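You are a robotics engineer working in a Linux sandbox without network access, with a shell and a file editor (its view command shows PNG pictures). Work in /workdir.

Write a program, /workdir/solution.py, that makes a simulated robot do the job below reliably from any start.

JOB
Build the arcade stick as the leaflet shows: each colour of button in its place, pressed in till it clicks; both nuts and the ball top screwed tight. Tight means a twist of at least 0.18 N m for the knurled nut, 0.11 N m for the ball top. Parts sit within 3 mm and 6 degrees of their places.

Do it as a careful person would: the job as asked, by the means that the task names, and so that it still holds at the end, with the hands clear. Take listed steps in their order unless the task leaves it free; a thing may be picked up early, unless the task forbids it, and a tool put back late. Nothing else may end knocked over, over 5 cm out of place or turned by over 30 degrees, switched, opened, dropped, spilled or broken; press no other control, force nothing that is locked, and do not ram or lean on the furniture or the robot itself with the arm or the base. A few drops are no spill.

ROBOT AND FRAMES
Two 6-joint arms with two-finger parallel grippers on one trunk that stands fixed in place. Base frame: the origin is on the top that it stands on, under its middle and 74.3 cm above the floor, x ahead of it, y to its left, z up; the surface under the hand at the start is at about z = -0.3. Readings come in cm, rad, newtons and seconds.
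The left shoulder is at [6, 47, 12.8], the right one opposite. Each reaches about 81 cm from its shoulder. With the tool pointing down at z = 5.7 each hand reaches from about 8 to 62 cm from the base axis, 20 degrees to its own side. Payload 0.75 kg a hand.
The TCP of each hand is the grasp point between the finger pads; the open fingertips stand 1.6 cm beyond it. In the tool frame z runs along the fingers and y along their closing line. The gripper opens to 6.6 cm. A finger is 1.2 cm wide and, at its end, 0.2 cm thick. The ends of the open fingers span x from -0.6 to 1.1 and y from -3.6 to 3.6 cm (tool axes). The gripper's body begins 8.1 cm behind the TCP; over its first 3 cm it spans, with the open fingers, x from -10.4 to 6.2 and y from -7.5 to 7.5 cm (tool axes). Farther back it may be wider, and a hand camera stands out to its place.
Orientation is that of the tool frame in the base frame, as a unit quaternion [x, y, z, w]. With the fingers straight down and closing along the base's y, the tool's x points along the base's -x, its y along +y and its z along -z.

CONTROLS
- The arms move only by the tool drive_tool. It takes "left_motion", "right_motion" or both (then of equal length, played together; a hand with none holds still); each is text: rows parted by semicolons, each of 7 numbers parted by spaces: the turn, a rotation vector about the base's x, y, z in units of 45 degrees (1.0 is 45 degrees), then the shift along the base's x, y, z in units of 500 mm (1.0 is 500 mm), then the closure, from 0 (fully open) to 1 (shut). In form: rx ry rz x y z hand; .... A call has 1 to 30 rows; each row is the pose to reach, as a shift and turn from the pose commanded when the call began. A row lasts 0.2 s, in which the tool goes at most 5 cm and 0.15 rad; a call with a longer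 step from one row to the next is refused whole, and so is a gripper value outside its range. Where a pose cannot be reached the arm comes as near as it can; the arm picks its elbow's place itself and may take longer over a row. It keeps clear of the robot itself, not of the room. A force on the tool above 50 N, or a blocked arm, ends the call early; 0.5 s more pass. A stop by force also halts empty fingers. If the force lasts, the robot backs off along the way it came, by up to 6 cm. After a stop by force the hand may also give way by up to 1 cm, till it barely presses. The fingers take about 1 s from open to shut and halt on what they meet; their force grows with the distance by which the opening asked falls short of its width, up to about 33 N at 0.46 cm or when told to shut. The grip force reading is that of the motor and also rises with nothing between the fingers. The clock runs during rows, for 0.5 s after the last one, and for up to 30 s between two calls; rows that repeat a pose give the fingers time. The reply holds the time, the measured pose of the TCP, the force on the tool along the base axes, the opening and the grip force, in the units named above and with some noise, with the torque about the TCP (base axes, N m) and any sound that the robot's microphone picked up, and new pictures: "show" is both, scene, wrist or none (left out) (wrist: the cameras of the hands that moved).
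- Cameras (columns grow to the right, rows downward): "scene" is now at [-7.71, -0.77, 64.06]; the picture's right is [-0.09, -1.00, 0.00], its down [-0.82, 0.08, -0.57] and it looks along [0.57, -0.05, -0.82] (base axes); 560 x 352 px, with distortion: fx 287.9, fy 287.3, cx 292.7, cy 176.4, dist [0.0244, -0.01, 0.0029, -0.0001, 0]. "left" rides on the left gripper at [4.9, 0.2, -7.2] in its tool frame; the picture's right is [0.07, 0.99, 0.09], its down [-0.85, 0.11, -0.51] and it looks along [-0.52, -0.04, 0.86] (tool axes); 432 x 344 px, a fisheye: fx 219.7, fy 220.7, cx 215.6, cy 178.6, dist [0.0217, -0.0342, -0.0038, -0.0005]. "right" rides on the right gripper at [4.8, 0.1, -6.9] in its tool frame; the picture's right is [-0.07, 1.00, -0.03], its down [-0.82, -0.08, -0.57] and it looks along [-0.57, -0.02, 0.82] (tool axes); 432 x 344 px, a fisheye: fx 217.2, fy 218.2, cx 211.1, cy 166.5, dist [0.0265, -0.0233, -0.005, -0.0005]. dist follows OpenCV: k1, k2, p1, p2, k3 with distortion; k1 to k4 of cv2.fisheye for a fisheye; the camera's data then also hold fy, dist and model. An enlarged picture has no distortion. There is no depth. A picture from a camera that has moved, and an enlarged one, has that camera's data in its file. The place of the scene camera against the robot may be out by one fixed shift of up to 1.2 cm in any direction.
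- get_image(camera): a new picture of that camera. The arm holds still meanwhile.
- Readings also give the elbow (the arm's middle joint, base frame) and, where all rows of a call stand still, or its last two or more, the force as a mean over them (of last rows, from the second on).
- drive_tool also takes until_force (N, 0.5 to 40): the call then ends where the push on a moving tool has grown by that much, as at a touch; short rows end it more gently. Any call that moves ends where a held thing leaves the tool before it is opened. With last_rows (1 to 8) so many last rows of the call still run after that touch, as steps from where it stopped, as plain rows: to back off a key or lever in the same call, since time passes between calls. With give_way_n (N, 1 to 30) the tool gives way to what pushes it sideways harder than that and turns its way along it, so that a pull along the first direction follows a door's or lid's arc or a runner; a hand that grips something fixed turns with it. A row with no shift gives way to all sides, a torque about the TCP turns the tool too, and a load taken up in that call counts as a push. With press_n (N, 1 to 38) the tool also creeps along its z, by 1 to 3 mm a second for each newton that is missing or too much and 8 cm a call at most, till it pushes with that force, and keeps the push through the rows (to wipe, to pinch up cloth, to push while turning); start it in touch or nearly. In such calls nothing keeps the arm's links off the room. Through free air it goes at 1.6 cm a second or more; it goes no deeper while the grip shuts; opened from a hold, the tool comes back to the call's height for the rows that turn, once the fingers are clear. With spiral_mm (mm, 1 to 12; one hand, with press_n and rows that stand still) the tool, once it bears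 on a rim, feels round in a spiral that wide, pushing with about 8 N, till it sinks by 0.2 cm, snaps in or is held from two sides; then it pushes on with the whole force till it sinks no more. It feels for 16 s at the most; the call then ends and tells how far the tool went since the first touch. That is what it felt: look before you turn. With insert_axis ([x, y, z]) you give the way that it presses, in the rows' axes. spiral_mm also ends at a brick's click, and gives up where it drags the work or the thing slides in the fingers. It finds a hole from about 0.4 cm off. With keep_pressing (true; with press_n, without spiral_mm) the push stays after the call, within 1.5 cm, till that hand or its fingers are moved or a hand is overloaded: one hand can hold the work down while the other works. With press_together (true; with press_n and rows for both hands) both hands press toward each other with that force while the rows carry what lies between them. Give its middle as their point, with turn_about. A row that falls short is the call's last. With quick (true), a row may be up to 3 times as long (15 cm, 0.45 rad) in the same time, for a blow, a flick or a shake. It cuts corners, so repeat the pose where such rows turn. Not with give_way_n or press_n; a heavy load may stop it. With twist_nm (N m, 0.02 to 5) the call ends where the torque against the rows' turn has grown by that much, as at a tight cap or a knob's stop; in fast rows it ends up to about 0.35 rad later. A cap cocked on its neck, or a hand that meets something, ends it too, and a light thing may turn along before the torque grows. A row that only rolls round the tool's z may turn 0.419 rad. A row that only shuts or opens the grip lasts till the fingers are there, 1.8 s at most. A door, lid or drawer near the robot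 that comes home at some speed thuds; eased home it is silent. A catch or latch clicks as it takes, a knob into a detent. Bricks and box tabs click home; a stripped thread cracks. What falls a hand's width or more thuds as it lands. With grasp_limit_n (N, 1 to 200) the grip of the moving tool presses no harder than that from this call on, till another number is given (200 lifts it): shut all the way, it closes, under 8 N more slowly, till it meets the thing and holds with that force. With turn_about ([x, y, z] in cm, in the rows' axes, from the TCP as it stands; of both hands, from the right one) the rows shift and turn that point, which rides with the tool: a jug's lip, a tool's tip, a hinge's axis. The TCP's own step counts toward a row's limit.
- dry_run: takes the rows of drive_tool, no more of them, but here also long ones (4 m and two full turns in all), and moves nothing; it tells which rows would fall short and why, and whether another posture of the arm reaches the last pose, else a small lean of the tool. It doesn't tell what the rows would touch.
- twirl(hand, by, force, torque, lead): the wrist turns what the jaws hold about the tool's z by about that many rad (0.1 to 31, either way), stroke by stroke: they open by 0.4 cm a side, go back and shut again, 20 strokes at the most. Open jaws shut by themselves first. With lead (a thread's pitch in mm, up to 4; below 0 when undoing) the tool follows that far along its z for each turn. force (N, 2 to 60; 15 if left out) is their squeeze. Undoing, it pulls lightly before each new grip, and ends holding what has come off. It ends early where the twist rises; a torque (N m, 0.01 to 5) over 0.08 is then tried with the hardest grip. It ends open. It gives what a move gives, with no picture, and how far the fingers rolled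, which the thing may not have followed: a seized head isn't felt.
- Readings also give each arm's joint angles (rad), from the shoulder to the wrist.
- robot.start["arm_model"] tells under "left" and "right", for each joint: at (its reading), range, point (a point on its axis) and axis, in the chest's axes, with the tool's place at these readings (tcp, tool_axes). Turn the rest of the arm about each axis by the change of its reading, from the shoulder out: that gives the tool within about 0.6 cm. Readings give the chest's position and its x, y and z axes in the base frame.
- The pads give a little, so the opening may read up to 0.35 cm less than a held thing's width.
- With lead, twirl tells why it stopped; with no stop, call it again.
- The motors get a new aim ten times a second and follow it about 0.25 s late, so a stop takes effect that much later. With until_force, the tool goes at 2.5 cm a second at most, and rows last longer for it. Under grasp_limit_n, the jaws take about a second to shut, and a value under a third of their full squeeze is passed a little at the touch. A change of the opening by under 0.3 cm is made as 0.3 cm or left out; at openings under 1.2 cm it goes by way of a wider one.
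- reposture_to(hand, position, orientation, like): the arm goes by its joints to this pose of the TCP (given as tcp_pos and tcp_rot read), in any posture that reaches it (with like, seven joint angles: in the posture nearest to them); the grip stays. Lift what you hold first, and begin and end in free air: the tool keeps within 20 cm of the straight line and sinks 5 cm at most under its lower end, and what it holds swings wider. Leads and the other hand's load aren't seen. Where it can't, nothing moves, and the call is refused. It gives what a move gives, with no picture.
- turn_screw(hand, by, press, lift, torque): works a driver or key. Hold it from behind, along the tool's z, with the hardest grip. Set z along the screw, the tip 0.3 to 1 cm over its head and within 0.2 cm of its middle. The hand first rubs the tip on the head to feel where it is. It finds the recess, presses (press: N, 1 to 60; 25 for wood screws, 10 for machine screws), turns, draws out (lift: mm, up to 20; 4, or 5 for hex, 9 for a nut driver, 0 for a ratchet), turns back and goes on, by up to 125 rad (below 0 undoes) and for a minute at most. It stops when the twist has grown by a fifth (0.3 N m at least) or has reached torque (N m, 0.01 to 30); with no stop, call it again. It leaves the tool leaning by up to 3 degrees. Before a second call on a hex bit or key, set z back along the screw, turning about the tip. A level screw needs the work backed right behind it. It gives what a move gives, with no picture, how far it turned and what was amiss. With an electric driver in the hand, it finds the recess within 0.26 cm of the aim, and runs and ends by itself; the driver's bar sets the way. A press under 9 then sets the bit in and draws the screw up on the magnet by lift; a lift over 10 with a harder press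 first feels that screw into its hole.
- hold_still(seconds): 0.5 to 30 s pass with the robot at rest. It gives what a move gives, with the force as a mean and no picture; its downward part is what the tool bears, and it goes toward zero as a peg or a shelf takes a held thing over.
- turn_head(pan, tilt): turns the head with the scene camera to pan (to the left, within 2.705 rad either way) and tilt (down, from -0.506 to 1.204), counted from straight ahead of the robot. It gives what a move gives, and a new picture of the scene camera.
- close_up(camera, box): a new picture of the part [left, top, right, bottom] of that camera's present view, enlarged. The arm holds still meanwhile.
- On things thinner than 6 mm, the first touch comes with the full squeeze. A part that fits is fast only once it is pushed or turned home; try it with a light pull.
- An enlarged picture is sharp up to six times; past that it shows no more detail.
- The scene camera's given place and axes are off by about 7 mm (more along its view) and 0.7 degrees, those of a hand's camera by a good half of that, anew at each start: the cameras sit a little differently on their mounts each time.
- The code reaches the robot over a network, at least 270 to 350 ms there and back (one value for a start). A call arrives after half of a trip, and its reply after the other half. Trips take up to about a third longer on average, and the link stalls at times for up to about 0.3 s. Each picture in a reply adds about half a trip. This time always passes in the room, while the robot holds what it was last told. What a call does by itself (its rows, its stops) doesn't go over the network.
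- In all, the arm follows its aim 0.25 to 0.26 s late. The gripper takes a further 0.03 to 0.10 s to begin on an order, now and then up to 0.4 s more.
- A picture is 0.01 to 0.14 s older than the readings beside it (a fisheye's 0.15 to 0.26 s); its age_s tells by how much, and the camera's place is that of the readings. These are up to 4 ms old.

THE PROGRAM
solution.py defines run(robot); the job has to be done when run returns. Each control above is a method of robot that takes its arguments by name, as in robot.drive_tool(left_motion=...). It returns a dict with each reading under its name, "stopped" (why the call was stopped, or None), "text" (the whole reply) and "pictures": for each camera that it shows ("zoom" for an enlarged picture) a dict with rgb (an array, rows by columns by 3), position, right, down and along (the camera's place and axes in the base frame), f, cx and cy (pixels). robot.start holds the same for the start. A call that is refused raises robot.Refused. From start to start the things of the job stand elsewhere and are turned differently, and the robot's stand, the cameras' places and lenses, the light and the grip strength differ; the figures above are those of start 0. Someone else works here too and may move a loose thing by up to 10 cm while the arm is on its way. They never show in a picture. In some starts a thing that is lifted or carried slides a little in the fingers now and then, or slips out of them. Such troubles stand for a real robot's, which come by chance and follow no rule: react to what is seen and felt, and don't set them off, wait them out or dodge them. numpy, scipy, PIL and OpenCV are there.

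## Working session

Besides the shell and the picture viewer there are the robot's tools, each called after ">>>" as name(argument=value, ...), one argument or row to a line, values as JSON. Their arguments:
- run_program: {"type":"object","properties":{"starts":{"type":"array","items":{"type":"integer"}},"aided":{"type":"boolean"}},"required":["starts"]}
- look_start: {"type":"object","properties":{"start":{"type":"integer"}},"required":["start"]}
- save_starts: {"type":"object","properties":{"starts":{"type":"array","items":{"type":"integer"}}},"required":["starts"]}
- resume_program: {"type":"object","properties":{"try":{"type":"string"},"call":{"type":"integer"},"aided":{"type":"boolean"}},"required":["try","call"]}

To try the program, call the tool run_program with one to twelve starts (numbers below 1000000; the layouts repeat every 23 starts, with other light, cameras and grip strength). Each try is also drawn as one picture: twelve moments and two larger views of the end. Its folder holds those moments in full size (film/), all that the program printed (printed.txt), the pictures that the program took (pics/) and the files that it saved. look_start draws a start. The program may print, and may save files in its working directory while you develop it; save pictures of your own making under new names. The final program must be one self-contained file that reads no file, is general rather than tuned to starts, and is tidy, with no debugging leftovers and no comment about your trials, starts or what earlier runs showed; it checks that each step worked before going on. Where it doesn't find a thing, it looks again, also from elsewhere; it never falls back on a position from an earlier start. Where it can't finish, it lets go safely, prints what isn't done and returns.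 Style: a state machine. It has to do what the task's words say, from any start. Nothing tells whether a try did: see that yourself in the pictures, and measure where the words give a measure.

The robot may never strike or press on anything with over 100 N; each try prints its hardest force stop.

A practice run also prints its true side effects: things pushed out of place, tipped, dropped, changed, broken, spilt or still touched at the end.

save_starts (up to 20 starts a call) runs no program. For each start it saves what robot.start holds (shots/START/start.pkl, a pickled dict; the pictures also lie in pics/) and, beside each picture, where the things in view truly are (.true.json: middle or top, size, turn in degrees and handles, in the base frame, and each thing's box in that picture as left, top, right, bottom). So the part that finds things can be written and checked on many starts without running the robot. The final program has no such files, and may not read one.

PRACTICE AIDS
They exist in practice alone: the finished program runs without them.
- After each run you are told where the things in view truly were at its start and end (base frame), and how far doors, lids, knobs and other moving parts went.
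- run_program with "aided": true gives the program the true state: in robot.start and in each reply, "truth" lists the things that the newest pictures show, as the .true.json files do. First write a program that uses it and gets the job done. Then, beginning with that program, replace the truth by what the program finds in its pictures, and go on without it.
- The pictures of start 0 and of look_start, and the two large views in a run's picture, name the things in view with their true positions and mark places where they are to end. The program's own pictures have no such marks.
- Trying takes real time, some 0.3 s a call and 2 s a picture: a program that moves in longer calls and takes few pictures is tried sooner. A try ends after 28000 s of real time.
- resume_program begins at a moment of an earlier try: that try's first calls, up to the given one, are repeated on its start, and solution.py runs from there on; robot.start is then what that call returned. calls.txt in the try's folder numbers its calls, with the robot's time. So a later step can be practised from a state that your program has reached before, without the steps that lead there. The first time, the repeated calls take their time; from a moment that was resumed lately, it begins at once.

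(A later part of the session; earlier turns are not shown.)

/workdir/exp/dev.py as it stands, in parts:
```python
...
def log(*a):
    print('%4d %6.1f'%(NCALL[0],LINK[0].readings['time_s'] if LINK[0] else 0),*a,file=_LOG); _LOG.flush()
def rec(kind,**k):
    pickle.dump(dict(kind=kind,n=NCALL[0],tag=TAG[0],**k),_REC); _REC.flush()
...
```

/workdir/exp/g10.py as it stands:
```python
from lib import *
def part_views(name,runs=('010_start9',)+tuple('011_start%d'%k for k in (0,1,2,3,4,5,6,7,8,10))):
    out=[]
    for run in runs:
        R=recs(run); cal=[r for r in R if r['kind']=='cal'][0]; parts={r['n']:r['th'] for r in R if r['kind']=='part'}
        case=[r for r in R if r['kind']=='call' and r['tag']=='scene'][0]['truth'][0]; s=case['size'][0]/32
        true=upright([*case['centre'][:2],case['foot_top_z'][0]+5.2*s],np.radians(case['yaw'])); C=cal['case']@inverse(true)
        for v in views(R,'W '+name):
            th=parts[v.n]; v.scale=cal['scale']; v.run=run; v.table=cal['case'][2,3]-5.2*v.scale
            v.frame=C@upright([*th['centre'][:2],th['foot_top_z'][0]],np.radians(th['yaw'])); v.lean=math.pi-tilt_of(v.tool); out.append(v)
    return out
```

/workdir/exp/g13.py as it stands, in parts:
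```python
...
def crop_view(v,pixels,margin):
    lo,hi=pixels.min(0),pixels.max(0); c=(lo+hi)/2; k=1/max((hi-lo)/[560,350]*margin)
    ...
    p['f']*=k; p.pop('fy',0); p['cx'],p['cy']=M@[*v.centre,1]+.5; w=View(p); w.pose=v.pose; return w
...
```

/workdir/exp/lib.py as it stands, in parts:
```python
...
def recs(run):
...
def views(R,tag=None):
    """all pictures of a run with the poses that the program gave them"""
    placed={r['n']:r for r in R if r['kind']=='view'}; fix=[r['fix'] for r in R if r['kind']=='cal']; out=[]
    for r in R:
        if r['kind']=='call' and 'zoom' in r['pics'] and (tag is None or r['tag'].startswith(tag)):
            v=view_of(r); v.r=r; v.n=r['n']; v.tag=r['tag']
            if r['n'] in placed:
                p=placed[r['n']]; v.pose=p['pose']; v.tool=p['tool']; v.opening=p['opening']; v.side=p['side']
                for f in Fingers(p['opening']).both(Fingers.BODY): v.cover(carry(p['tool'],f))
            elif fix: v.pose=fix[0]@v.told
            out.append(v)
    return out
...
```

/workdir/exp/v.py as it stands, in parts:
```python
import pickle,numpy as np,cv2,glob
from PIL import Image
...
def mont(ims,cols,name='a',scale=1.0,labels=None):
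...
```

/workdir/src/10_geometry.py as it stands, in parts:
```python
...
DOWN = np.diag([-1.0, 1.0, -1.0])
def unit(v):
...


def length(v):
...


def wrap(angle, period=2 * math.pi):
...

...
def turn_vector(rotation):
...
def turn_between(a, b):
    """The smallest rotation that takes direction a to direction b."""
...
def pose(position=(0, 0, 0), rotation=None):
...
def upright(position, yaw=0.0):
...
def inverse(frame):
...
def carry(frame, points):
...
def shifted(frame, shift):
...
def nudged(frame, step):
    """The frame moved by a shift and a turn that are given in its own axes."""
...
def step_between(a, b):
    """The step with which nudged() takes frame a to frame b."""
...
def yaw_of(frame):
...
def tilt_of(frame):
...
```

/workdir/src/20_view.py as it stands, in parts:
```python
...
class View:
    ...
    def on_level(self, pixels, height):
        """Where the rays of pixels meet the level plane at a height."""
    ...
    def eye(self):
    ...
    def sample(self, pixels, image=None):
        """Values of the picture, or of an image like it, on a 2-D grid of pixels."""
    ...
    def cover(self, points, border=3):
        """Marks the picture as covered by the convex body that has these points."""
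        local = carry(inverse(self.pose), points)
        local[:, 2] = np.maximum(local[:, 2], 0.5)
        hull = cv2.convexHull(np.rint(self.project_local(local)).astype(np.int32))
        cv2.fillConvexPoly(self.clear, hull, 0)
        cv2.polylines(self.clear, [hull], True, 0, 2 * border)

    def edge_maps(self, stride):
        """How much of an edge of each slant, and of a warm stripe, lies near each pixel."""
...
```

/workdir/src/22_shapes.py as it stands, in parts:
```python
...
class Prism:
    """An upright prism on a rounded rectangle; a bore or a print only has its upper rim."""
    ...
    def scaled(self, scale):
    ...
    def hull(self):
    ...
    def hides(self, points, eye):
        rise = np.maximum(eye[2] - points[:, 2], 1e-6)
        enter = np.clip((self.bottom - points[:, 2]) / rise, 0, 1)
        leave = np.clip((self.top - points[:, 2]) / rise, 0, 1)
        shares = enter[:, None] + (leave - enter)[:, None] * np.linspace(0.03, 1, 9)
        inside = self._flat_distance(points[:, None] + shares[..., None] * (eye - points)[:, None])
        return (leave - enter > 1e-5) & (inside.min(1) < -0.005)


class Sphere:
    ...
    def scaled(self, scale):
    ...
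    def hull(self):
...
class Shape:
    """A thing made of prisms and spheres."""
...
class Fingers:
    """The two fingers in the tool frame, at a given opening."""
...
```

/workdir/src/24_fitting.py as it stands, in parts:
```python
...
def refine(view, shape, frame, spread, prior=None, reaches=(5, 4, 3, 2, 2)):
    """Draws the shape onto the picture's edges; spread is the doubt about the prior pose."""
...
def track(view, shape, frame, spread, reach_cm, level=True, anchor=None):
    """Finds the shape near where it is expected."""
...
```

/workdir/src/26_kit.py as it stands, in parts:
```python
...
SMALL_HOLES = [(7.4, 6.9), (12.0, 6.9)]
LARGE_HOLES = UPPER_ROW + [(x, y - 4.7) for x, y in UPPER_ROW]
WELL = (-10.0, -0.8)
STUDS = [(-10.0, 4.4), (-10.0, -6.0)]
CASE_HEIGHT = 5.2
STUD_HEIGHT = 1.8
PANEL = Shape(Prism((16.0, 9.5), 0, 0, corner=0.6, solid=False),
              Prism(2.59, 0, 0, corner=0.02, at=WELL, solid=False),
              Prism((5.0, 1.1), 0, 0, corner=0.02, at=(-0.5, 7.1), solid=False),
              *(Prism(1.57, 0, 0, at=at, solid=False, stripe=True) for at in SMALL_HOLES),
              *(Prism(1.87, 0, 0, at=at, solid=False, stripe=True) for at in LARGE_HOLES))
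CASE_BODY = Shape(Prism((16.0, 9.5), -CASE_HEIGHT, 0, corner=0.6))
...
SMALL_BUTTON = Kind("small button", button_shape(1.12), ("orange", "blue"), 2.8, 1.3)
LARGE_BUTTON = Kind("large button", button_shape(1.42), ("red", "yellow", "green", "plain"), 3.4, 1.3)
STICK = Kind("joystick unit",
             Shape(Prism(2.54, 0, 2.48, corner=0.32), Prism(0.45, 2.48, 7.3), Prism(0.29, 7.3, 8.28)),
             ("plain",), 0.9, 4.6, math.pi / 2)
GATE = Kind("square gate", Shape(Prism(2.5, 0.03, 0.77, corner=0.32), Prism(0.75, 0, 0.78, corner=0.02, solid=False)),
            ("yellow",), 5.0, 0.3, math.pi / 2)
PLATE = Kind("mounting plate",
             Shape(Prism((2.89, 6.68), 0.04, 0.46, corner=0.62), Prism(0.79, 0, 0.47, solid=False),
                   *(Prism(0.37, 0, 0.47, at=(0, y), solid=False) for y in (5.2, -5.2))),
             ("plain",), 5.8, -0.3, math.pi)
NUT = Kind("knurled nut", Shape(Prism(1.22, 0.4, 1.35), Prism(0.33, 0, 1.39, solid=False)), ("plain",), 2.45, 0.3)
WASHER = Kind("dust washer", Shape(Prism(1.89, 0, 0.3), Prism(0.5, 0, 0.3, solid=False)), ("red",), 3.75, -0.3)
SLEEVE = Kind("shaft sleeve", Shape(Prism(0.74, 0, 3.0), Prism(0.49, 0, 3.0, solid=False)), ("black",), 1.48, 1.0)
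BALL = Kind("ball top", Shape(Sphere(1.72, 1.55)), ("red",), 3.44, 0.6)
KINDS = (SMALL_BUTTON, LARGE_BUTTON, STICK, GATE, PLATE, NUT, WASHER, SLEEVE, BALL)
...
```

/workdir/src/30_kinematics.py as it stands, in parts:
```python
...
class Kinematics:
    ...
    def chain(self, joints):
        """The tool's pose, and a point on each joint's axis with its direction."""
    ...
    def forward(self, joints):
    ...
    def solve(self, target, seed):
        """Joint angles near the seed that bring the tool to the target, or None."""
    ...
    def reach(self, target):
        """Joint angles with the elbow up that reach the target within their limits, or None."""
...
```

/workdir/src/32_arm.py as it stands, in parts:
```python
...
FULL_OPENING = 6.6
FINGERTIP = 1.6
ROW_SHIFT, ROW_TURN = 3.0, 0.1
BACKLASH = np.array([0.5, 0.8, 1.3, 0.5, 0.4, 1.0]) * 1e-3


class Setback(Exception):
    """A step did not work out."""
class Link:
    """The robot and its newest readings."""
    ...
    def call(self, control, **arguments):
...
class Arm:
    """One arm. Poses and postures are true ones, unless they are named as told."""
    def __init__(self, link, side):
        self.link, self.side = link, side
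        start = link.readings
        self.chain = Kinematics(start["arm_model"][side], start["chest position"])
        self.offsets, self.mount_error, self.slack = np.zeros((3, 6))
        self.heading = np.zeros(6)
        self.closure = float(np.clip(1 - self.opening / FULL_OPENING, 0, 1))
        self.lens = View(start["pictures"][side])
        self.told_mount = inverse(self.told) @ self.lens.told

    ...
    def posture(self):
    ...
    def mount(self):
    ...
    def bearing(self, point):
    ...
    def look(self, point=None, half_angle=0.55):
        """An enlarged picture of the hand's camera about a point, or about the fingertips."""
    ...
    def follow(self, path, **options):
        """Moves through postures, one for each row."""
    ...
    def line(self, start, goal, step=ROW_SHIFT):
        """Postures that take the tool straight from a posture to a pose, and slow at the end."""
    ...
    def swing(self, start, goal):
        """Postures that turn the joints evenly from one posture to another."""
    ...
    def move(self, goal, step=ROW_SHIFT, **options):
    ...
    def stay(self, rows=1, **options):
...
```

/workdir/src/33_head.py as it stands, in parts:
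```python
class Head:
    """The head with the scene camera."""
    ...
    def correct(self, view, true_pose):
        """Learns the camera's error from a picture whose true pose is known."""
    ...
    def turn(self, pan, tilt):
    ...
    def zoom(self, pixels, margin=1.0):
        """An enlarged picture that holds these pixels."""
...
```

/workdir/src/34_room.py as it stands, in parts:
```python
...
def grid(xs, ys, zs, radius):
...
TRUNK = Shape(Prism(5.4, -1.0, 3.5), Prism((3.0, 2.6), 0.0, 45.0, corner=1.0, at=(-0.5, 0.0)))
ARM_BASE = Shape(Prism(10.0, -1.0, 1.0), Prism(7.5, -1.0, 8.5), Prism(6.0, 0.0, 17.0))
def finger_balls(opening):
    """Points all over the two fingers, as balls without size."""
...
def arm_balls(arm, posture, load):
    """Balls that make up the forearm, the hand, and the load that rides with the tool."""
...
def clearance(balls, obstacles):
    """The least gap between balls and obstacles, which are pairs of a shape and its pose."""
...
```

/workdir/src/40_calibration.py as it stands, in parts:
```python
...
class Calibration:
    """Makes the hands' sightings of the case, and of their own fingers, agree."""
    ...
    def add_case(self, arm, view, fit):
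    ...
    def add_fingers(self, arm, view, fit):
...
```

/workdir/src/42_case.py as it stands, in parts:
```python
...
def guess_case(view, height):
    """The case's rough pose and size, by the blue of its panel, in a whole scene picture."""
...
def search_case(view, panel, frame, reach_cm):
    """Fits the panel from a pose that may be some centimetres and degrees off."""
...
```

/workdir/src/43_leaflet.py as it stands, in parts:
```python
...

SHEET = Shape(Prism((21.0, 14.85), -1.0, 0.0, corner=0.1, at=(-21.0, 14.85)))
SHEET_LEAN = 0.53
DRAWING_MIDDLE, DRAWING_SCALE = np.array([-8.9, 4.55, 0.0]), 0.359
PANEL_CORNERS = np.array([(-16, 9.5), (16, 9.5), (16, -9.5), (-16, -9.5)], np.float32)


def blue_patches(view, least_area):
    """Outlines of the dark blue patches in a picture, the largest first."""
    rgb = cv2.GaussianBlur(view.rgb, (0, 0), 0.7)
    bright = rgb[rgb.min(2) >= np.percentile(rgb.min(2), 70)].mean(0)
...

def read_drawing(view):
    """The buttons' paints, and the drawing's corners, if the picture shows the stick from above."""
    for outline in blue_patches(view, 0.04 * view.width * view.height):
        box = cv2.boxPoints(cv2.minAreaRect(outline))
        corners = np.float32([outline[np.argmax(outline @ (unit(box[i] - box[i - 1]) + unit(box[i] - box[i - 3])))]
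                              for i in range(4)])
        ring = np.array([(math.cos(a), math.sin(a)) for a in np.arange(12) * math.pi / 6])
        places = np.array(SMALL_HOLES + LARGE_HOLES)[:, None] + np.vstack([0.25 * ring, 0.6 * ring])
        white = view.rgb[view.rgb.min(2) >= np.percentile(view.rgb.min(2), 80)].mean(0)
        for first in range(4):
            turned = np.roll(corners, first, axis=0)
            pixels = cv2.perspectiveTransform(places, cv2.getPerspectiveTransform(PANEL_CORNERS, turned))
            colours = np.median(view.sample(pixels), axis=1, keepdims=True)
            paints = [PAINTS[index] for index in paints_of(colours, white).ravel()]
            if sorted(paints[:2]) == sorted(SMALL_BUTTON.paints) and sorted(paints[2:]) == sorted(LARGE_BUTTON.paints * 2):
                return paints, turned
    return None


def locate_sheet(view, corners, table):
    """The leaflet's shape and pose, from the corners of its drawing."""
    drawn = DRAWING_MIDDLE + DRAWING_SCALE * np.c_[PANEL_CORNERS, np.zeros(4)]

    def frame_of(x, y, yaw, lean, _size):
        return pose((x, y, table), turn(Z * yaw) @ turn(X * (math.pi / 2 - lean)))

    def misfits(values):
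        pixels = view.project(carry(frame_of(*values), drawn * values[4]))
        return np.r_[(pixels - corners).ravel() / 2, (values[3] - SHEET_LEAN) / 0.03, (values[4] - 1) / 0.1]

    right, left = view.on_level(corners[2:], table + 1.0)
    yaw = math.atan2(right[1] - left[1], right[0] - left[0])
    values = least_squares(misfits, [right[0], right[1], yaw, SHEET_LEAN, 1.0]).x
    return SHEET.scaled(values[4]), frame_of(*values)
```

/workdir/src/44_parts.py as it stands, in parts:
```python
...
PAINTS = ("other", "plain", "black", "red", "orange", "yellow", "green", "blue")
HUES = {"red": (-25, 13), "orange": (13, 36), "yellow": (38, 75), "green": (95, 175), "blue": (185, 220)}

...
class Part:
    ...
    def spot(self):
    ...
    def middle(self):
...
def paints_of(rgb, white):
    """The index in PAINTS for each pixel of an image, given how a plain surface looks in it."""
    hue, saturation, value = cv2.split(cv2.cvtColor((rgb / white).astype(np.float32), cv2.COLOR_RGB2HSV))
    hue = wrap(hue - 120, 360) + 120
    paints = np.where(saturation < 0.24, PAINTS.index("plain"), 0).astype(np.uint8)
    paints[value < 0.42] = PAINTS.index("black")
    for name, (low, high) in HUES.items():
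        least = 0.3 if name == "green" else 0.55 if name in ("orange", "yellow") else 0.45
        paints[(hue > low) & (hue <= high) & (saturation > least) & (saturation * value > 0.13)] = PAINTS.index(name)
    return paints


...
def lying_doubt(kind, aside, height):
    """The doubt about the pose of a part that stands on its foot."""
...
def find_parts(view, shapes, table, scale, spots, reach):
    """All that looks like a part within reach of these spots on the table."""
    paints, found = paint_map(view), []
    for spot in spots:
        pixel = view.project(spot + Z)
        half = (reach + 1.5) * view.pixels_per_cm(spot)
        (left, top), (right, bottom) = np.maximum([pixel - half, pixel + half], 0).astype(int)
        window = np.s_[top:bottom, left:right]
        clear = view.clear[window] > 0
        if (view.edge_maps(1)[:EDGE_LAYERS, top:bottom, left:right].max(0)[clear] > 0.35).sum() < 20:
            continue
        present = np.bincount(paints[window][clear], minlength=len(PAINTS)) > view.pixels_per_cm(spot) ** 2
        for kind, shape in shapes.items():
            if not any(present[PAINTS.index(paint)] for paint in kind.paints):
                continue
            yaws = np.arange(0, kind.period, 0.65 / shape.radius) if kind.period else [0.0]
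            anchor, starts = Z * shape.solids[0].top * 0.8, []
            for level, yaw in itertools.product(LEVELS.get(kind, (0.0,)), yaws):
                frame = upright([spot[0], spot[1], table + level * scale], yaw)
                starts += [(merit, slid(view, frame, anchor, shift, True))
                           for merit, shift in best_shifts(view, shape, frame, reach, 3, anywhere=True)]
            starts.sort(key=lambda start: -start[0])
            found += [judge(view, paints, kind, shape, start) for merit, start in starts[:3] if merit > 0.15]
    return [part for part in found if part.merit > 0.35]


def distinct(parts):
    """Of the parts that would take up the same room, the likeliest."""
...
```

```bash
cd /workdir && python3 - <<'EOF'
s=open('src/44_parts.py').read()
s=s.replace('''HUES = {"red": (-25, 13), "orange": (13, 36), "yellow": (38, 75), "green": (95, 175), "blue": (185, 220)}''',
'''# The range of each colour's hue, and its least saturation.
COLOURS = {"red": (-25, 13, 0.42), "orange": (13, 43, 0.48), "yellow": (43, 80, 0.34),
           "green": (95, 175, 0.28), "blue": (180, 222, 0.42)}''')
s=s.replace('''    for name, (low, high) in HUES.items():
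        least = 0.3 if name == "green" else 0.55 if name in ("orange", "yellow") else 0.45
''','''    for name, (low, high, least) in COLOURS.items():
''')
open('src/44_parts.py','w').write(s)
s=open('src/43_leaflet.py').read()
a=s.index('def read_drawing'); b=s.index('def locate_sheet')
s=s[:a]+'''def name_inks(colours):
    """The kit's buttons matched to ten printed colours, and the worst misfit."""
    paints, worst = [], 0.0
    for printed, names in ((colours[:2], SMALL_BUTTON.paints), (colours[2:], LARGE_BUTTON.paints * 2)):
        misfit = np.linalg.norm(unit(printed)[:, None] - unit([INKS[name] for name in names]), axis=2)
        rows, columns = linear_sum_assignment(misfit**2)
        paints += [names[column] for column in columns]
        worst = max(worst, misfit[rows, columns].max())
    return paints, worst


def read_drawing(view):
    """The buttons' paints, and the drawing's corners, if the picture shows the stick from above."""
    ring = np.array([(math.cos(a), math.sin(a)) for a in np.arange(12) * math.pi / 6])
    places = np.array(SMALL_HOLES + LARGE_HOLES)[:, None] + np.vstack([0.25 * ring, 0.6 * ring])
    white = view.rgb[view.rgb.min(2) >= np.percentile(view.rgb.min(2), 80)].mean(0)
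    for outline in blue_patches(view, 0.04 * view.width * view.height):
        box = cv2.boxPoints(cv2.minAreaRect(outline))
        outward = [unit(box[i] - box[i - 1]) + unit(box[i] - box[i - 3]) for i in range(4)]
        for first in range(4):
            corners = np.float32([outline[np.argmax(outline @ way)] for way in np.roll(outward, first, axis=0)])
            pixels = cv2.perspectiveTransform(places, cv2.getPerspectiveTransform(PANEL_CORNERS, corners))
            paints, misfit = name_inks(np.median(view.sample(pixels), axis=1) / white)
            if misfit < 0.3:
                return paints, corners
    return None


'''+s[b:]
s=s.replace('''np.float32)


def blue_p''','''np.float32)
INKS = {"red": (1, 0.25, 0.25), "orange": (1, 0.5, 0.22), "yellow": (1, 0.85, 0.22),
        "green": (0.35, 1, 0.5), "blue": (0.25, 0.6, 1), "plain": (1, 1, 1)}


def blue_p''')
open('src/43_leaflet.py','w').write(s)
EOF
cd exp && python3 - <<'EOF'
import sys; sys.argv=['x']
exec(open('g13.py').read())
import lib
old=lib.name_inks; M=[]
def ni(c):
    r=old(c); M.append(round(float(r[1]),2)); ni.c=c; return r
lib.name_inks=ni; ims=[]
for k in (0,1,2,3,4,5,6,7,8,10):
    R=recs('011_start%d'%k); cal=[r for r in R if r['kind']=='cal'][0]; s=cal['scale']; z=cal['case'][2,3]-5.2*s
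    v=views(R,'leaf')[0]; v.cover(carry(cal['case'],CASE_BODY.scaled(s).pieces[0].hull())); M.clear(); out=[]
    for o in blue_patches(v,100):
        w=crop_view(v,o,1.5); r=read_drawing(w)
        if r:
            sheet=locate_sheet(w,r[1],z); out+=[''.join(p[0] for p in r[0]),sheet[1][:2,3],carry(sheet[1],[-2*sheet[0].pieces[0].half[0],0,0])[:2]]
            im=w.rgb.clip(0,255).astype('u1'); cv2.polylines(im,[r[1].astype('i4')],True,(0,255,0),1); ims.append(im); c=ni.c
    print(k,*out,M)
print((c/c.max(1,keepdims=True)).ravel())
mont(ims,5,'a',.6)
EOF
```

```text
0 obgyrprpyg [ 57.37 -20.61] [58.01 19.61] [0.48, 0.58, 0.64, 0.18, 0.59, 0.49, 0.68, 0.31, 0.65, 0.67, 0.7, 0.6]
1 obgyrprpyg [ 50.84 -40.34] [48.14 -2.72] [0.27, 0.6, 0.57, 0.68, 0.41, 0.7, 0.71, 0.74, 0.69]
2 obgyrprpyg [ 55.75 -13.06] [66.28 25.27] [0.53, 0.65, 0.75, 0.2, 0.52, 0.67, 0.67, 0.41, 0.73, 0.74, 0.77, 0.76]
3 obgyrprpyg [61.85 -8.16] [50.73 27.93] [0.21, 0.6, 0.54, 0.7, 0.31, 0.7, 0.71, 0.75, 0.65]
4 obgyrprpyg [ 45.87 -29.32] [49.45 12.52] obgyrprpyg [47.13 -9.06] [65.35 21.58] [0.61, 0.61, 0.75, 0.18, 0.57, 0.54, 0.76, 0.28, 0.73, 0.74, 0.76, 0.65]
5 obgyrprpyg [ 66.09 -27.55] [53.11  9.24] [0.22, 0.59, 0.53, 0.73, 0.3, 0.7, 0.72, 0.75, 0.65, 0.88, 0.87, 0.87, 0.85]
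6 obgyrprpyg [ 54.26 -11.49] [48.48 28.12] [0.23, 0.58, 0.52, 0.65, 0.31, 0.68, 0.7, 0.73, 0.64]
7 obgyrprpyg [ 51.13 -35.37] [56.69  7.34] [0.61, 0.62, 0.75, 0.19, 0.58, 0.56, 0.73, 0.32, 0.72, 0.73, 0.74, 0.66]
8 bogyrprpyg [ 58.48 -22.84] [54.84 21.17] bogyrprpyg [56.61 -2.07] [68.63 34.67] [0.17, 0.62, 0.52, 0.76, 0.23, 0.7, 0.72, 0.75, 0.63]
10 [0.54, 0.57, 0.69, 0.7, 0.65, 0.57, 0.73, 0.33, 0.71, 0.73, 0.76, 0.66]
[0.43 0.66 1.   1.   0.61 0.47 0.64 1.   0.71 1.   0.85 0.41 1.   0.43 0.46 1.   0.98 0.94 1.   0.42 0.45 1.   0.98 0.94 1.   0.82 0.34 0.63 1.   0.7 ]
```

View /workdir/pics/a.png

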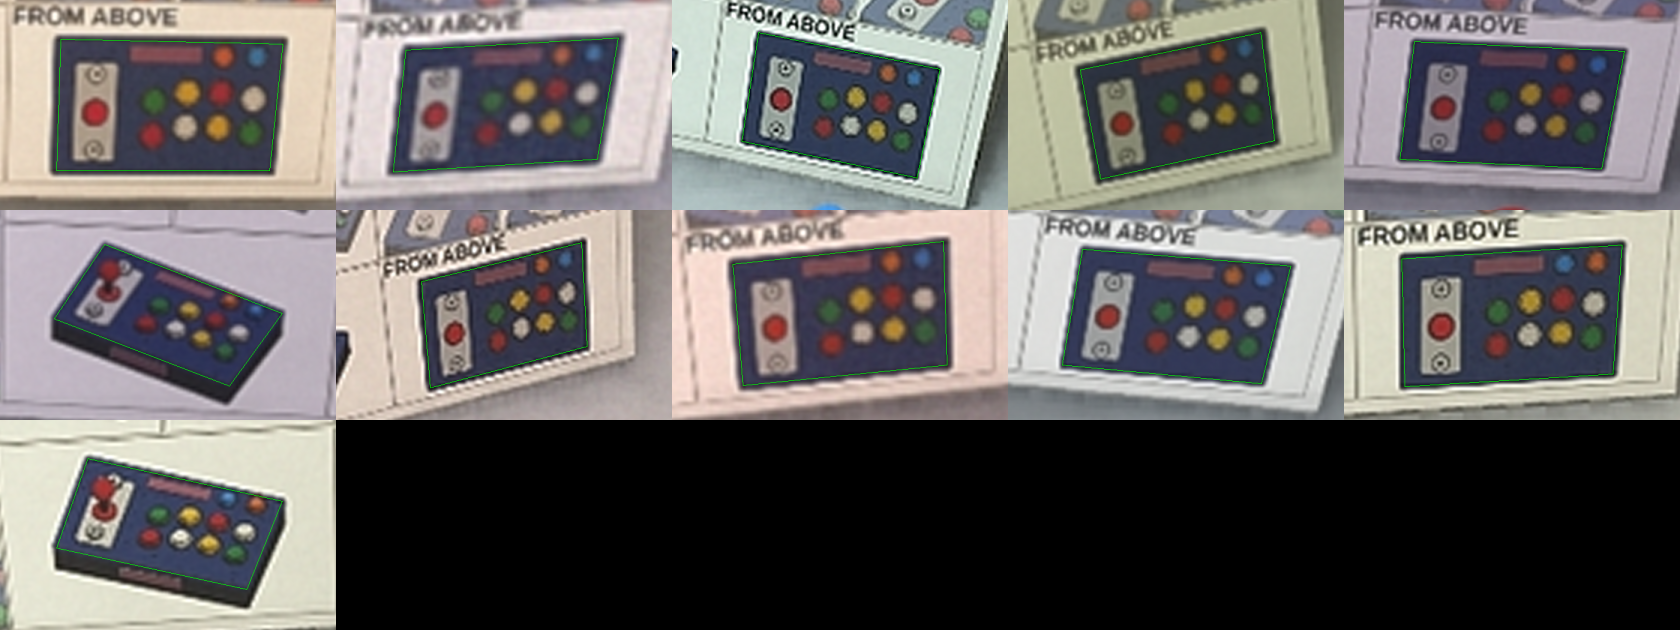

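```bash
cd /workdir && python3 - <<'EOF'
s=open('src/43_leaflet.py').read()
s=s.replace('''INKS = {"red": (1, 0.25, 0.25), "orange": (1, 0.5, 0.22), "yellow": (1, 0.85, 0.22),
        "green": (0.35, 1, 0.5), "blue": (0.25, 0.6, 1), "plain": (1, 1, 1)}''','''INKS = {"red": (1, 0.33, 0.35), "orange": (1, 0.55, 0.35), "yellow": (1, 0.83, 0.3),
        "green": (0.5, 1, 0.6), "blue": (0.35, 0.62, 1), "plain": (1, 1, 1)}''')
s=s.replace("Prism((21.0, 14.85), -1.0","Prism((22.0, 15.5), -1.0").replace("at=(-21.0, 14.85)","at=(-21.3, 15.2)")
s=s.replace('''    """The leaflet's shape and pose, from the corners of its drawing."""''','''    """The leaflet's shape and pose by the corners of its drawing, and their misfit."""''')
s=s.replace('''    values = least_squares(misfits, [right[0], right[1], yaw, SHEET_LEAN, 1.0]).x
    return SHEET.scaled(values[4]), frame_of(*values)''','''    result = least_squares(misfits, [right[0], right[1], yaw, SHEET_LEAN, 1.0])
    return (SHEET.scaled(result.x[4]), frame_of(*result.x)), length(result.fun)''')
open('src/43_leaflet.py','w').write(s)

s=open('src/22_shapes.py').read()
s=s.replace('''        rise = np.maximum(eye[2] - points[:, 2], 1e-6)
        enter = np.clip((self.bottom - points[:, 2]) / rise, 0, 1)
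        leave = np.clip((self.top - points[:, 2]) / rise, 0, 1)
''','''        levels = np.array([[self.bottom], [self.top]]) - points[:, 2]
        enter, leave = np.clip(np.sort(levels / (eye[2] - points[:, 2] + 1e-9), axis=0), 0, 1)
        leave = np.minimum(leave, enter + 2 * length(self.half) / length(eye))
''')
open('src/22_shapes.py','w').write(s)

s=open('src/44_parts.py').read()
s=s.replace("[clear] > 0.35).sum() < 20","[clear] > 0.5).sum() < 12").replace("if merit > 0.15]","if merit > 0.2]")
open('src/44_parts.py','w').write(s)

s=open('src/32_arm.py').read()
s=s.replace("BACKLASH = np.array([0.5, 0.8, 1.3, 0.5, 0.4, 1.0]) * 1e-3\n","").replace("        self.heading = np.zeros(6)\n","")
open('src/32_arm.py','w').write(s)
EOF
cat >> src/26_kit.py <<'EOF'

WELL_DEPTH = 3.3
SHAFT_TOP = 8.3 - WELL_DEPTH


@dataclass(eq=False)
class Step:
    """A part's place in the case, and the heights of its foot where it enters and where it ends."""

    kind: Kind
    paint: str
    place: tuple
    entry: float
    home: float

    def __str__(self):
        paint = self.paint.replace("plain", "white") + " " if len(self.kind.paints) > 1 else ""
        return f"{paint}{self.kind.name}"


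def steps_for(paints):
    """The leaflet's steps in their order, given the paints of its ten buttons."""
    kinds = [SMALL_BUTTON] * len(SMALL_HOLES) + [LARGE_BUTTON] * len(LARGE_HOLES)
    return [*(Step(*button, 0.0, -2.0) for button in zip(kinds, paints, SMALL_HOLES + LARGE_HOLES)),
            Step(STICK, "plain", WELL, 0.0, -WELL_DEPTH),
            Step(GATE, "yellow", WELL, SHAFT_TOP, -0.8),
            Step(PLATE, "plain", WELL, SHAFT_TOP, 0.0),
            *(Step(NUT, "plain", stud, STUD_HEIGHT, 0.5) for stud in STUDS),
            Step(WASHER, "red", WELL, SHAFT_TOP, 0.5),
            Step(SLEEVE, "black", WELL, SHAFT_TOP, 0.8),
            Step(BALL, "red", WELL, SHAFT_TOP, 4.0)]
EOF
cat > src/50_bench.py <<'EOF'
# --------------------------------------------------------------------------
# What is known about the things on the table
# --------------------------------------------------------------------------

TABLE_TOP = Shape(Prism(200.0, -5.0, 0.0))


class Bench:
    """The case, the leaflet and the parts, as they were last seen."""

    def __init__(self, arms, case, scale):
        self.case, self.scale = case, scale
        self.table = case[2, 3] - CASE_HEIGHT * scale
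        self.panel, self.body = PANEL.scaled(scale), CASE_BODY.scaled(scale)
        self.studs = Shape(*(Prism(0.3, 0, STUD_HEIGHT, at=stud) for stud in STUDS)).scaled(scale)
        self.shapes = {kind: kind.shape.scaled(scale) for kind in KINDS}
        self.fixtures = [(TRUNK, np.eye(4))] + [(ARM_BASE, pose(arm.chain.shoulder * [1, 1, 0])) for arm in arms]
        self.loose = []
        self.fitted = {}

    def seat(self, step, height=None):
        """The pose of a step's part when it is home, or at another height over the panel."""
        return self.case @ pose(np.r_[step.place, step.home if height is None else height] * self.scale)

    def fitted_parts(self, except_at=None):
        return [(self.shapes[step.kind], self.case @ frame) for step, frame in self.fitted.items()
                if step.place != except_at]

    def obstacles(self, part=None, step=None):
        """All that is in a hand's way, but for the part that it takes and the seat that it fills."""
        things = [(other.shape, other.frame) for other in self.loose if other is not part]
        things += self.fixtures + [(TABLE_TOP, pose(Z * (self.table - 1.5)))]
        if step is None:
            return things + self.fitted_parts() + [(self.body, self.case), (self.studs, self.case)]
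        return things + self.fitted_parts(step.place) + [(self.body, shifted(self.case, -1.5 * Z))]

    def find(self, view, spots, reach):
        """The loose parts that a picture shows near some spots."""
        cover_all(view, self.fixtures + self.fitted_parts() + [(self.studs, self.case)])
        view.cover(carry(self.case, self.body.pieces[0].ring(0)))
        spots = np.c_[np.array(spots)[:, :2], np.full(len(spots), self.table)]
        parts = find_parts(view, self.shapes, self.table, self.scale, spots, reach)
        solid = self.fixtures + [(self.body, self.case)]
        return distinct(part for part in parts
                        if clearance((part.middle[None], np.array([part.shape.core])), solid) > -0.8)

    def sight_case(self, view, covers=(), reach=0.8):
        """Brings the case's pose in line with a picture of a hand's camera."""
        clear = view.clear.copy()
        cover_all(view, self.fitted_parts() + list(covers))
        fit = track(view, self.panel, self.case, (0.5, 0.5, 0.3, 0.005, 0.005, 0.02), reach,
                    anchor=carry(inverse(self.case), view.on_level(view.centre, self.case[2, 3])))
        if fit.support < 0.55:
            fit = search_case(view, self.panel, self.case, 4.0)
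        view.clear = clear
        if fit.support < 0.55 or fit.count < 60:
            raise Setback("the case is not where it was")
        self.case = fit.frame
        return fit


def cover_all(view, things):
    for shape, frame in things:
        for piece in shape.solids:
            view.cover(carry(frame, piece.hull()))
EOF
cat > src/52_planning.py <<'EOF'
# --------------------------------------------------------------------------
# Planning grips and routes
# --------------------------------------------------------------------------

LEANS = (0.0, 0.08, 0.16, -0.16, 0.26, 0.38, -0.38, 0.52)
LEAN_COST = 8.0
GRIP_DEPTH = 0.8


@dataclass
class Carry:
    """A plan to take a part from one pose to another; hold is the tool's pose in the part's frame."""

    cost: float
    arm: Arm
    part: Part
    hold: np.ndarray
    source: np.ndarray
    target: np.ndarray
    step: Step = None


def hold_for(kind, scale, lean, skew=0.0):
    """The tool's pose in the frame of a part that it holds, leaning about the fingers' closing line."""
    rotation = turn(Z * skew) @ turn(-Y * lean) @ DOWN
    height = kind.tips * scale + GRIP_DEPTH * math.cos(lean) + 0.6 * abs(math.sin(lean))
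    return pose(Z * height - rotation @ Z * (FINGERTIP - GRIP_DEPTH), rotation)


def stance_cost(arm, tool, lift, fingers, obstacles):
    """How awkward it is to bring the tool down to a pose from some way above it."""
    high = arm.chain.reach(shifted(tool, Z * lift))
    low = None if high is None else arm.chain.reach(tool)
    if low is None:
        return math.inf
    room = min(clearance(arm_balls(arm, posture, fingers), obstacles) for posture in (low, (low + high) / 2))
    if room < 0.1:
        return math.inf
    return 2.0 * max(1.5 - room, 0) ** 2 + 4.0 * max(0.6 - high[2], 0) + 0.15 * low[5] ** 2


def best_stance(arm, kind, frame, hold, lift, opening, obstacles):
    """The cost and the pose of the handiest among a part's poses that look the same."""
    fingers = finger_balls(min(opening, FULL_OPENING))
    frames = [nudged(frame, (0, 0, 0, 0, 0, yaw)) for yaw in np.arange(0, 6.28, kind.period or math.pi / 8)]
    return min(((stance_cost(arm, turned @ hold, lift, fingers, obstacles), turned) for turned in frames),
               key=lambda stance: stance[0])


def hover_lift(part, scale):
    """How far over its grip on a part the hand stops to look at it."""
    return part.shape.height - part.kind.tips * scale + 2.2


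def plan_carry(bench, arm, part, target, step=None):
    """The best way for one arm to take a part to its seat, or to a pose on the table, or None."""
    kind, best = part.kind, None
    width = kind.width * bench.scale
    drop = 2.0 if step is None else (step.entry - lowest_held(step)) * bench.scale + 1.2
    at_source, at_target = bench.obstacles(part), bench.obstacles(part, step)
    for lean, skew in itertools.product(LEANS, (0.0, 0.5, -0.5) if kind is STICK else (0.0,)):
        cost = LEAN_COST * abs(lean) + abs(skew)
        if best and cost > best.cost:
            continue
        hold = hold_for(kind, bench.scale, lean, skew)
        put_cost, put = best_stance(arm, kind, target, hold, drop, width + 0.8, at_target)
        if put_cost == math.inf:
            continue
        take_cost, take = best_stance(arm, kind, part.frame, hold, hover_lift(part, bench.scale), width + 1.4, at_source)
        cost += put_cost + take_cost
        if cost < (best.cost if best else math.inf):
            best = Carry(cost, arm, part, hold, take, put, step)
    return best


def lowest_held(step):
    """The least height of a part's foot over the panel at which the fingers still have room."""
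    floor = 0.5 if step.home > 0.4 else 0.0
    return max(step.home, floor - step.kind.tips + 0.1)


def plan_fitting(bench, arms, part, step):
    target = bench.seat(step, lowest_held(step))
    return cheapest(plan_carry(bench, arm, part, target, step) for arm in arms)


def cheapest(plans):
    return min(filter(None, plans), key=lambda plan: plan.cost, default=None)


def raised(arm, posture, height, drawn_in):
    """The tool's pose at a height over a posture, as far out as the arm easily reaches there."""
    tool = arm.chain.forward(posture)
    inward = (arm.chain.shoulder - tool[:3, 3]) * [1, 1, 0]
    for back in np.arange(min(drawn_in, max(length(inward) - 28, 0)), 30):
        goal = shifted(tool, Z * max(height - tool[2, 3], 0) + unit(inward) * back)
        joints = arm.chain.reach(goal)
        if joints is not None and joints[2] >= min(posture[2], 0.5) - 0.01:
            return goal
    raise Setback("the hand cannot be raised")


def route(arm, goal, load, obstacles):
    """Postures that take the tool up, over all obstacles, and down to a pose."""
    start, end = arm.posture, arm.chain.reach(goal)
    if end is None:
        raise Setback("a pose is out of reach")

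    def room(postures):
        return min(clearance(arm_balls(arm, posture, load), obstacles) for posture in postures)

    best = (-math.inf, None)
    for height, drawn_in in ((7, 0), (10, 0), (13, 0), (17, 0), (21, 0), (21, 10), (27, 20)):
        up = arm.line(start, raised(arm, start, height, drawn_in))
        over = arm.chain.reach(raised(arm, end, height, drawn_in))
        across = arm.swing(up[-1], over) + [over]
        down = arm.line(over, goal)
        margin = min(room(across) - 2.2, room(up) - min(room([start]), 1.0) + 0.3,
                     room(down) - min(room([end]), 1.0) + 0.3)
        best = max(best, (margin, up + across + down), key=lambda option: option[0])
        if margin > 0:
            break
    if best[0] < -1.2:
        raise Setback("there is no free way for the hand")
    return best[1]
EOF
cat > exp/e8.py <<'EOF'
class Job:
    def __init__(self, robot):
        self.link = Link(robot); LINK[0]=self.link
        self.arms = [Arm(self.link, side) for side in ("left", "right")]
        self.head = Head(self.link)
        self.bench = None

    def travel(self, arm, goal, part=None, grip=None):
        load = finger_balls(arm.opening)
        if grip is not None:
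            hull = np.vstack([piece.hull()[::4] for piece in part.shape.solids])
            load = np.vstack([load, np.c_[carry(grip, hull), np.zeros(len(hull))]])
        obstacles = self.bench.obstacles(part) if self.bench else []
        reply = arm.follow(route(arm, goal, load, obstacles))
        if reply["stopped"]: raise Setback(reply["stopped"])

    def park(self, arm):
        goal = pose([30, arm.chain.shoulder[1] * 1.25, 27], DOWN)
        if length(step_between(arm.tool, goal)[:3]) > 6: self.travel(arm, goal)

    def prepare(self):
        for arm in self.arms: self.park(arm)
        TAG[0]='scene'
        case, s = guess_case(self.head.turn(0, 1.03), 4.8)
        v = self.head.look(carry(case, CASE_BODY.scaled(s*1.15).pieces[0].hull()))
        f=search_case(v,PANEL.scaled(s),case,2.0); k=(4.8-v.eye[2])/(f.frame[2,3]-v.eye[2]); s0=s; s*=k
        case=upright(v.eye+(f.frame[:3,3]-v.eye)*k,yaw_of(f.frame)); sv,sf=v,f
        self.bench=Bench(self.arms,case,s); self.read()
        cal=Calibration(self.arms,case,s); obst=self.bench.obstacles()+[(TABLE_TOP,pose(Z*8))]
        for a in self.arms:
            TAG[0]='fingers'; v=a.look(half_angle=.52); v.clear[:]=1
            f=max((track(v,Fingers(a.opening),nudged(a.tool,[-.57*z,0,.82*z,0,0,0]),[.5,.5,.5,.007,.007,.007],.8,False,Z) for z in(-.6,-.3,0,.3,.6)),key=lambda f:f.support)
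            log('fingers',f.support); cal.add_fingers(a,v,f); cal.solve()
            for back,aside,z,roll in((20,0,24,0),(6,-9,21,1.5),(9,0,14,0),(6,9,21,-1.5),(14,0,31,0),(27,0,16,0)):
                c=carry(cal.case,X*3); b=a.bearing(c); D=length((c-a.chain.shoulder)[:2])
                for less in range(0,24,2):
                    p=a.chain.shoulder*[1,1,0]+turn(Z*b)@[D-back-less,aside,z]; R=turn(Z*(b+roll))@DOWN
                    w=turn_vector(turn_between(R@[-.4,0,.92],c-carry(pose(p,R),a.mount[:3,3]))); R=turn(w*min(1,.55/length(w)))@R
                    q=a.chain.reach(pose(p,R))
                    if q is not None and q[2]>.6 and clearance(arm_balls(a,q,finger_balls(6.6)),obst)>3: break
                else: log('no pose'); continue
                a.follow(a.swing(a.posture,q)+[q,q]); TAG[0]='cal'; v=a.look(c,.6)
                f=search_case(v,PANEL.scaled(cal.scale),cal.case,4.0); log(a.side,'%.2f'%f.support,f.count)
                if f.support>.55: cal.add_case(a,v,f); cal.solve()
            self.park(a)
        s=cal.scale; seen=inverse(sv.pose)@sf.frame; seen[:3,3]*=s/s0; self.head.correct(sv,cal.case@inverse(seen))
        self.bench=Bench(self.arms,cal.case,s); rec('cal',fix=cal.case@inverse(seen)@inverse(sv.told),case=cal.case,scale=s); self.read(); self.survey()

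    def read(self):
        b=self.bench; TAG[0]='leaf'; whole=self.head.turn(0,.8); cover_all(whole,[(b.body,b.case)])
        for o in blue_patches(whole,60)[:4]:
            v=self.head.zoom(o,1.6); cover_all(v,[(b.body,b.case)]); r=read_drawing(v)
            if r:
                sheet,misfit=locate_sheet(v,r[1],b.table); log('leaflet',r[0],misfit,sheet[1][:3,3])
                self.steps=steps_for(r[0]); b.fixtures.append(sheet); return
        raise Setback('no leaflet')

    def survey(self):
        b=self.bench; found=[]; t=time.time()
        for y,x in itertools.product((-48,-24,0,24,48),(8,32,56)):
            TAG[0]='tile'; v=self.head.look(grid((x-16,x+19),(y-17,y+17),(b.table,),0)[:,:3])
            found+=b.find(v,grid((x-8,x,x+8),(y-8,y,y+8),(0,),0),4.5)
        log('tiles',len(distinct(found)),time.time()-t); sure=[]
        for p in distinct(found):
            r=p.shape.radius+3; TAG[0]='S'; v=self.head.look(p.middle+grid((-r,r),(-r,r),(-2,4),0)[:,:3])
            sure+=b.find(v,[p.spot],1.5)
        b.loose=[p for p in distinct(sure) if p.merit>.45]
        log('survey',len(b.loose),'%.0f'%(time.time()-t),'; '.join('%s-%s %d (%d,%d)'%(p.kind.name[:4],p.paint[:3],100*p.merit,*p.spot[:2]) for p in distinct(sure)))

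    def err(self,arm,goal):
        t=arm.tool; return (t[:3,3]-goal[:3,3])*10

    def settle(self,arm,goal,tol):
        for _ in range(4):
            arm.move(goal,1.5); e=self.err(arm,goal); log('   settle',e)
            if np.all(np.abs(e)<tol): break

    def in_hand(self,arm,part,grip,v=None):
        v=v or arm.look(carry(arm.tool@grip,Z),.6); k=part.kind
        f=track(v,part.shape,arm.tool@grip,(.2,.1,.15,.02,.06,.1 if k is STICK else .01 if k.period else 1e-4),.5,False)
        g=inverse(arm.tool)@f.frame; log('   in hand %.2f'%f.support,step_between(grip,g)*[10,10,10,57,57,57]); return g

    def pick(self,plan):
        b=self.bench; arm=plan.arm; part=plan.part; k=part.kind; lift=Z*hover_lift(part,b.scale)
        for o in self.arms:
            if o is not arm: self.park(o)
        arm.closure=0; self.travel(arm,shifted(plan.source@plan.hold,lift))
        TAG[0]='hover'; v=arm.look(part.middle,.65)
        f=track(v,part.shape,plan.source,lying_doubt(k,1.5,.3),2.0); log('   hover %.2f'%f.support,step_between(plan.source,f.frame)*[10,10,10,57,57,57])
        if f.support<.5: raise Setback('part gone')
        goal=f.frame@plan.hold; w=k.width*b.scale
        arm.closure=max(0,1-(w+1.4)/6.6); self.settle(arm,shifted(goal,lift-Z*1.2),[2,2,9])
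        self.settle(arm,goal,[1.5,1.5,1.0]); grip=inverse(arm.tool)@f.frame; grip[1,3]=0
        arm.grip(0,2); log('   gripped',arm.opening,w)
        arm.move(shifted(arm.tool,lift),1.5); TAG[0]='inhand'; b.loose.remove(part)
        return self.in_hand(arm,part,grip)

    def sight(self,arm,plan,grip):
        b=self.bench; TAG[0]='align'; v=arm.look(carry(arm.tool,[-.5,0,2.5]),.72); grip=self.in_hand(arm,plan.part,grip,v); c0=b.seat(plan.step,0)
        f=b.sight_case(v,[(plan.part.shape,arm.tool@grip)]); rel=inverse(b.seat(plan.step,0))@arm.tool@grip
        log('   case %.2f %d'%(f.support,f.count),step_between(c0,b.seat(plan.step,0))*[10,10,10,57,57,57],'REL',rel[:3,3]*10,'tilt %.1f yaw %.1f'%(57*tilt_of(rel),57*wrap(yaw_of(rel),plan.part.kind.period or 1e-9)))
        return grip

    def goal(self,arm,plan,grip,height):
        seat=self.bench.seat(plan.step,height); k=plan.part.kind; yaw=yaw_of(inverse(seat)@plan.target)
        if k.period: yaw-=wrap(yaw,k.period)
        return nudged(seat,(0,0,0,0,0,yaw))@inverse(grip)

    def insert(self,plan,grip):
        b=self.bench; arm=plan.arm; step=plan.step; k=step.kind
        self.travel(arm,self.goal(arm,plan,grip,step.entry+1.1),plan.part,grip)
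        grip=self.sight(arm,plan,grip)
        gates={GATE:[0],PLATE:[1.8],WASHER:[5,4],SLEEVE:[5,4]}.get(k,[step.entry])
        for g in gates:
            self.settle(arm,self.goal(arm,plan,grip,g+.3),[1,1,1.5]); grip=self.sight(arm,plan,grip)
        r=arm.stay(2,press_n=6,spiral_mm=3,insert_axis=[0,0,-1]); arm.slack=np.zeros(6); log('   force',arm.force)
        grip=self.sight(arm,plan,grip)
        if k in(NUT,BALL):
            for i in range(3):
                r=self.link.call('twirl',hand=arm.side,by=25,force=20,torque=.25 if k is NUT else .16,lead=1.0); arm.closure=1-arm.opening/6.6
                if 'twist' in r['text']: break
        else: arm.grip(k.width*b.scale+.8,2)
        arm.move(self.goal(arm,plan,grip,step.entry+1.1),1.5)
        if k in(SMALL_BUTTON,LARGE_BUTTON):
            self.check(arm,plan)
            top=shifted(pose(b.seat(step,step.home+3)[:3,3],arm.tool),-arm.tool[:3,:3]@[.2,0,1.6]); arm.grip(0,1)
            self.settle(arm,shifted(top,Z*.8),[2,2,4])
            r=arm.stay(12,press_n=30,insert_axis=[0,0,-1]); arm.slack=np.zeros(6); log('   pressed',arm.force,self.err(arm,top))
            arm.move(shifted(top,Z*2.5),1.5); log('   off',self.err(arm,shifted(top,Z*2.5))); arm.grip(6.6)
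        self.check(arm,plan); b.fitted[step]=inverse(b.case)@b.seat(step)

    def check(self,arm,plan):
        b=self.bench; seat=b.seat(plan.step); TAG[0]='check'; v=arm.look(seat[:3,3],.72); b.sight_case(v,[(plan.part.shape,seat)]); seat=b.seat(plan.step)
        f=max((refine(v,plan.part.shape,shifted(seat,Z*z),(.08,.08,.3,.02,.02,.02 if plan.part.kind.period else 1e-4)) for z in np.arange(-.3,1.6,.15)),key=lambda f:f.support)
        tr=[t for t in self.link.readings.get('truth',[]) if t['name'][:4]==plan.part.kind.name[:4] and length((t['centre']-seat[:3,3])[:2])<2.5]
        log('   CHECK %.2f'%f.support,step_between(seat,f.frame)*[10,10,10,57,57,57],[(t['foot_top_z'],t['tilt']) for t in tr])

def run(robot):
    j=Job(robot); j.prepare(); b=j.bench; log('scale',b.scale,'table',b.table,robot.start['truth'][0])
    for step in j.steps[:1]+j.steps[2:4]+j.steps[10:]:
        for attempt in range(2):
            try:
                t=time.time(); plan=cheapest(plan_fitting(b,j.arms,p,step) for p in b.loose if p.kind is step.kind and p.paint==step.paint and p.merit>.55)
                log('STEP',step,plan and (plan.arm.side,round(plan.cost,2),round(math.pi-tilt_of(plan.hold),2)),'%.1f'%(time.time()-t))
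                if plan: j.insert(plan,j.pick(plan))
                break
            except Setback as e:
                log('SETBACK',e)
                if 'gone' not in str(e): return
                j.park(plan.arm); j.survey()
    for a in j.arms: j.park(a)
    log('done',time.time()-_T0)
EOF
python3 - <<'EOF'
s=open('/workdir/exp/dev.py').read()
s+='''
_hplace=Head.place
def _logged_hplace(self,view):
    v=_hplace(self,view); rec('sview',pose=v.pose); return v
Head.place=_logged_hplace
'''
open('/workdir/exp/dev.py','w').write(s)
s=open('/workdir/exp/lib.py').read()
s=s.replace("            elif fix: v.pose=fix[0]@v.told","            elif r['n'] in sp: v.pose=sp[r['n']]\n            elif fix: v.pose=fix[0]@v.told").replace("    placed={r","    sp={r['n']:r['pose'] for r in R[::-1] if r['kind']=='sview'}\n    placed={r")
open('/workdir/exp/lib.py','w').write(s)
s=open('/workdir/src/20_view.py').read()
s=s.replace("""        cv2.polylines(self.clear, [hull], True, 0, 2 * border)
""","""        cv2.polylines(self.clear, [hull], True, 0, 2 * border)
        self._edge_maps = {}
""").replace("""        local[:, 2] = np.maximum(local[:, 2], 0.5)
""","""        if local[:, 2].max() < 0.5:
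            return
        local[:, 2] = np.maximum(local[:, 2], 0.5)
""")
open('/workdir/src/20_view.py','w').write(s)
EOF
./build.sh exp/dev.py exp/e8.py
```

```text
(no output)
```

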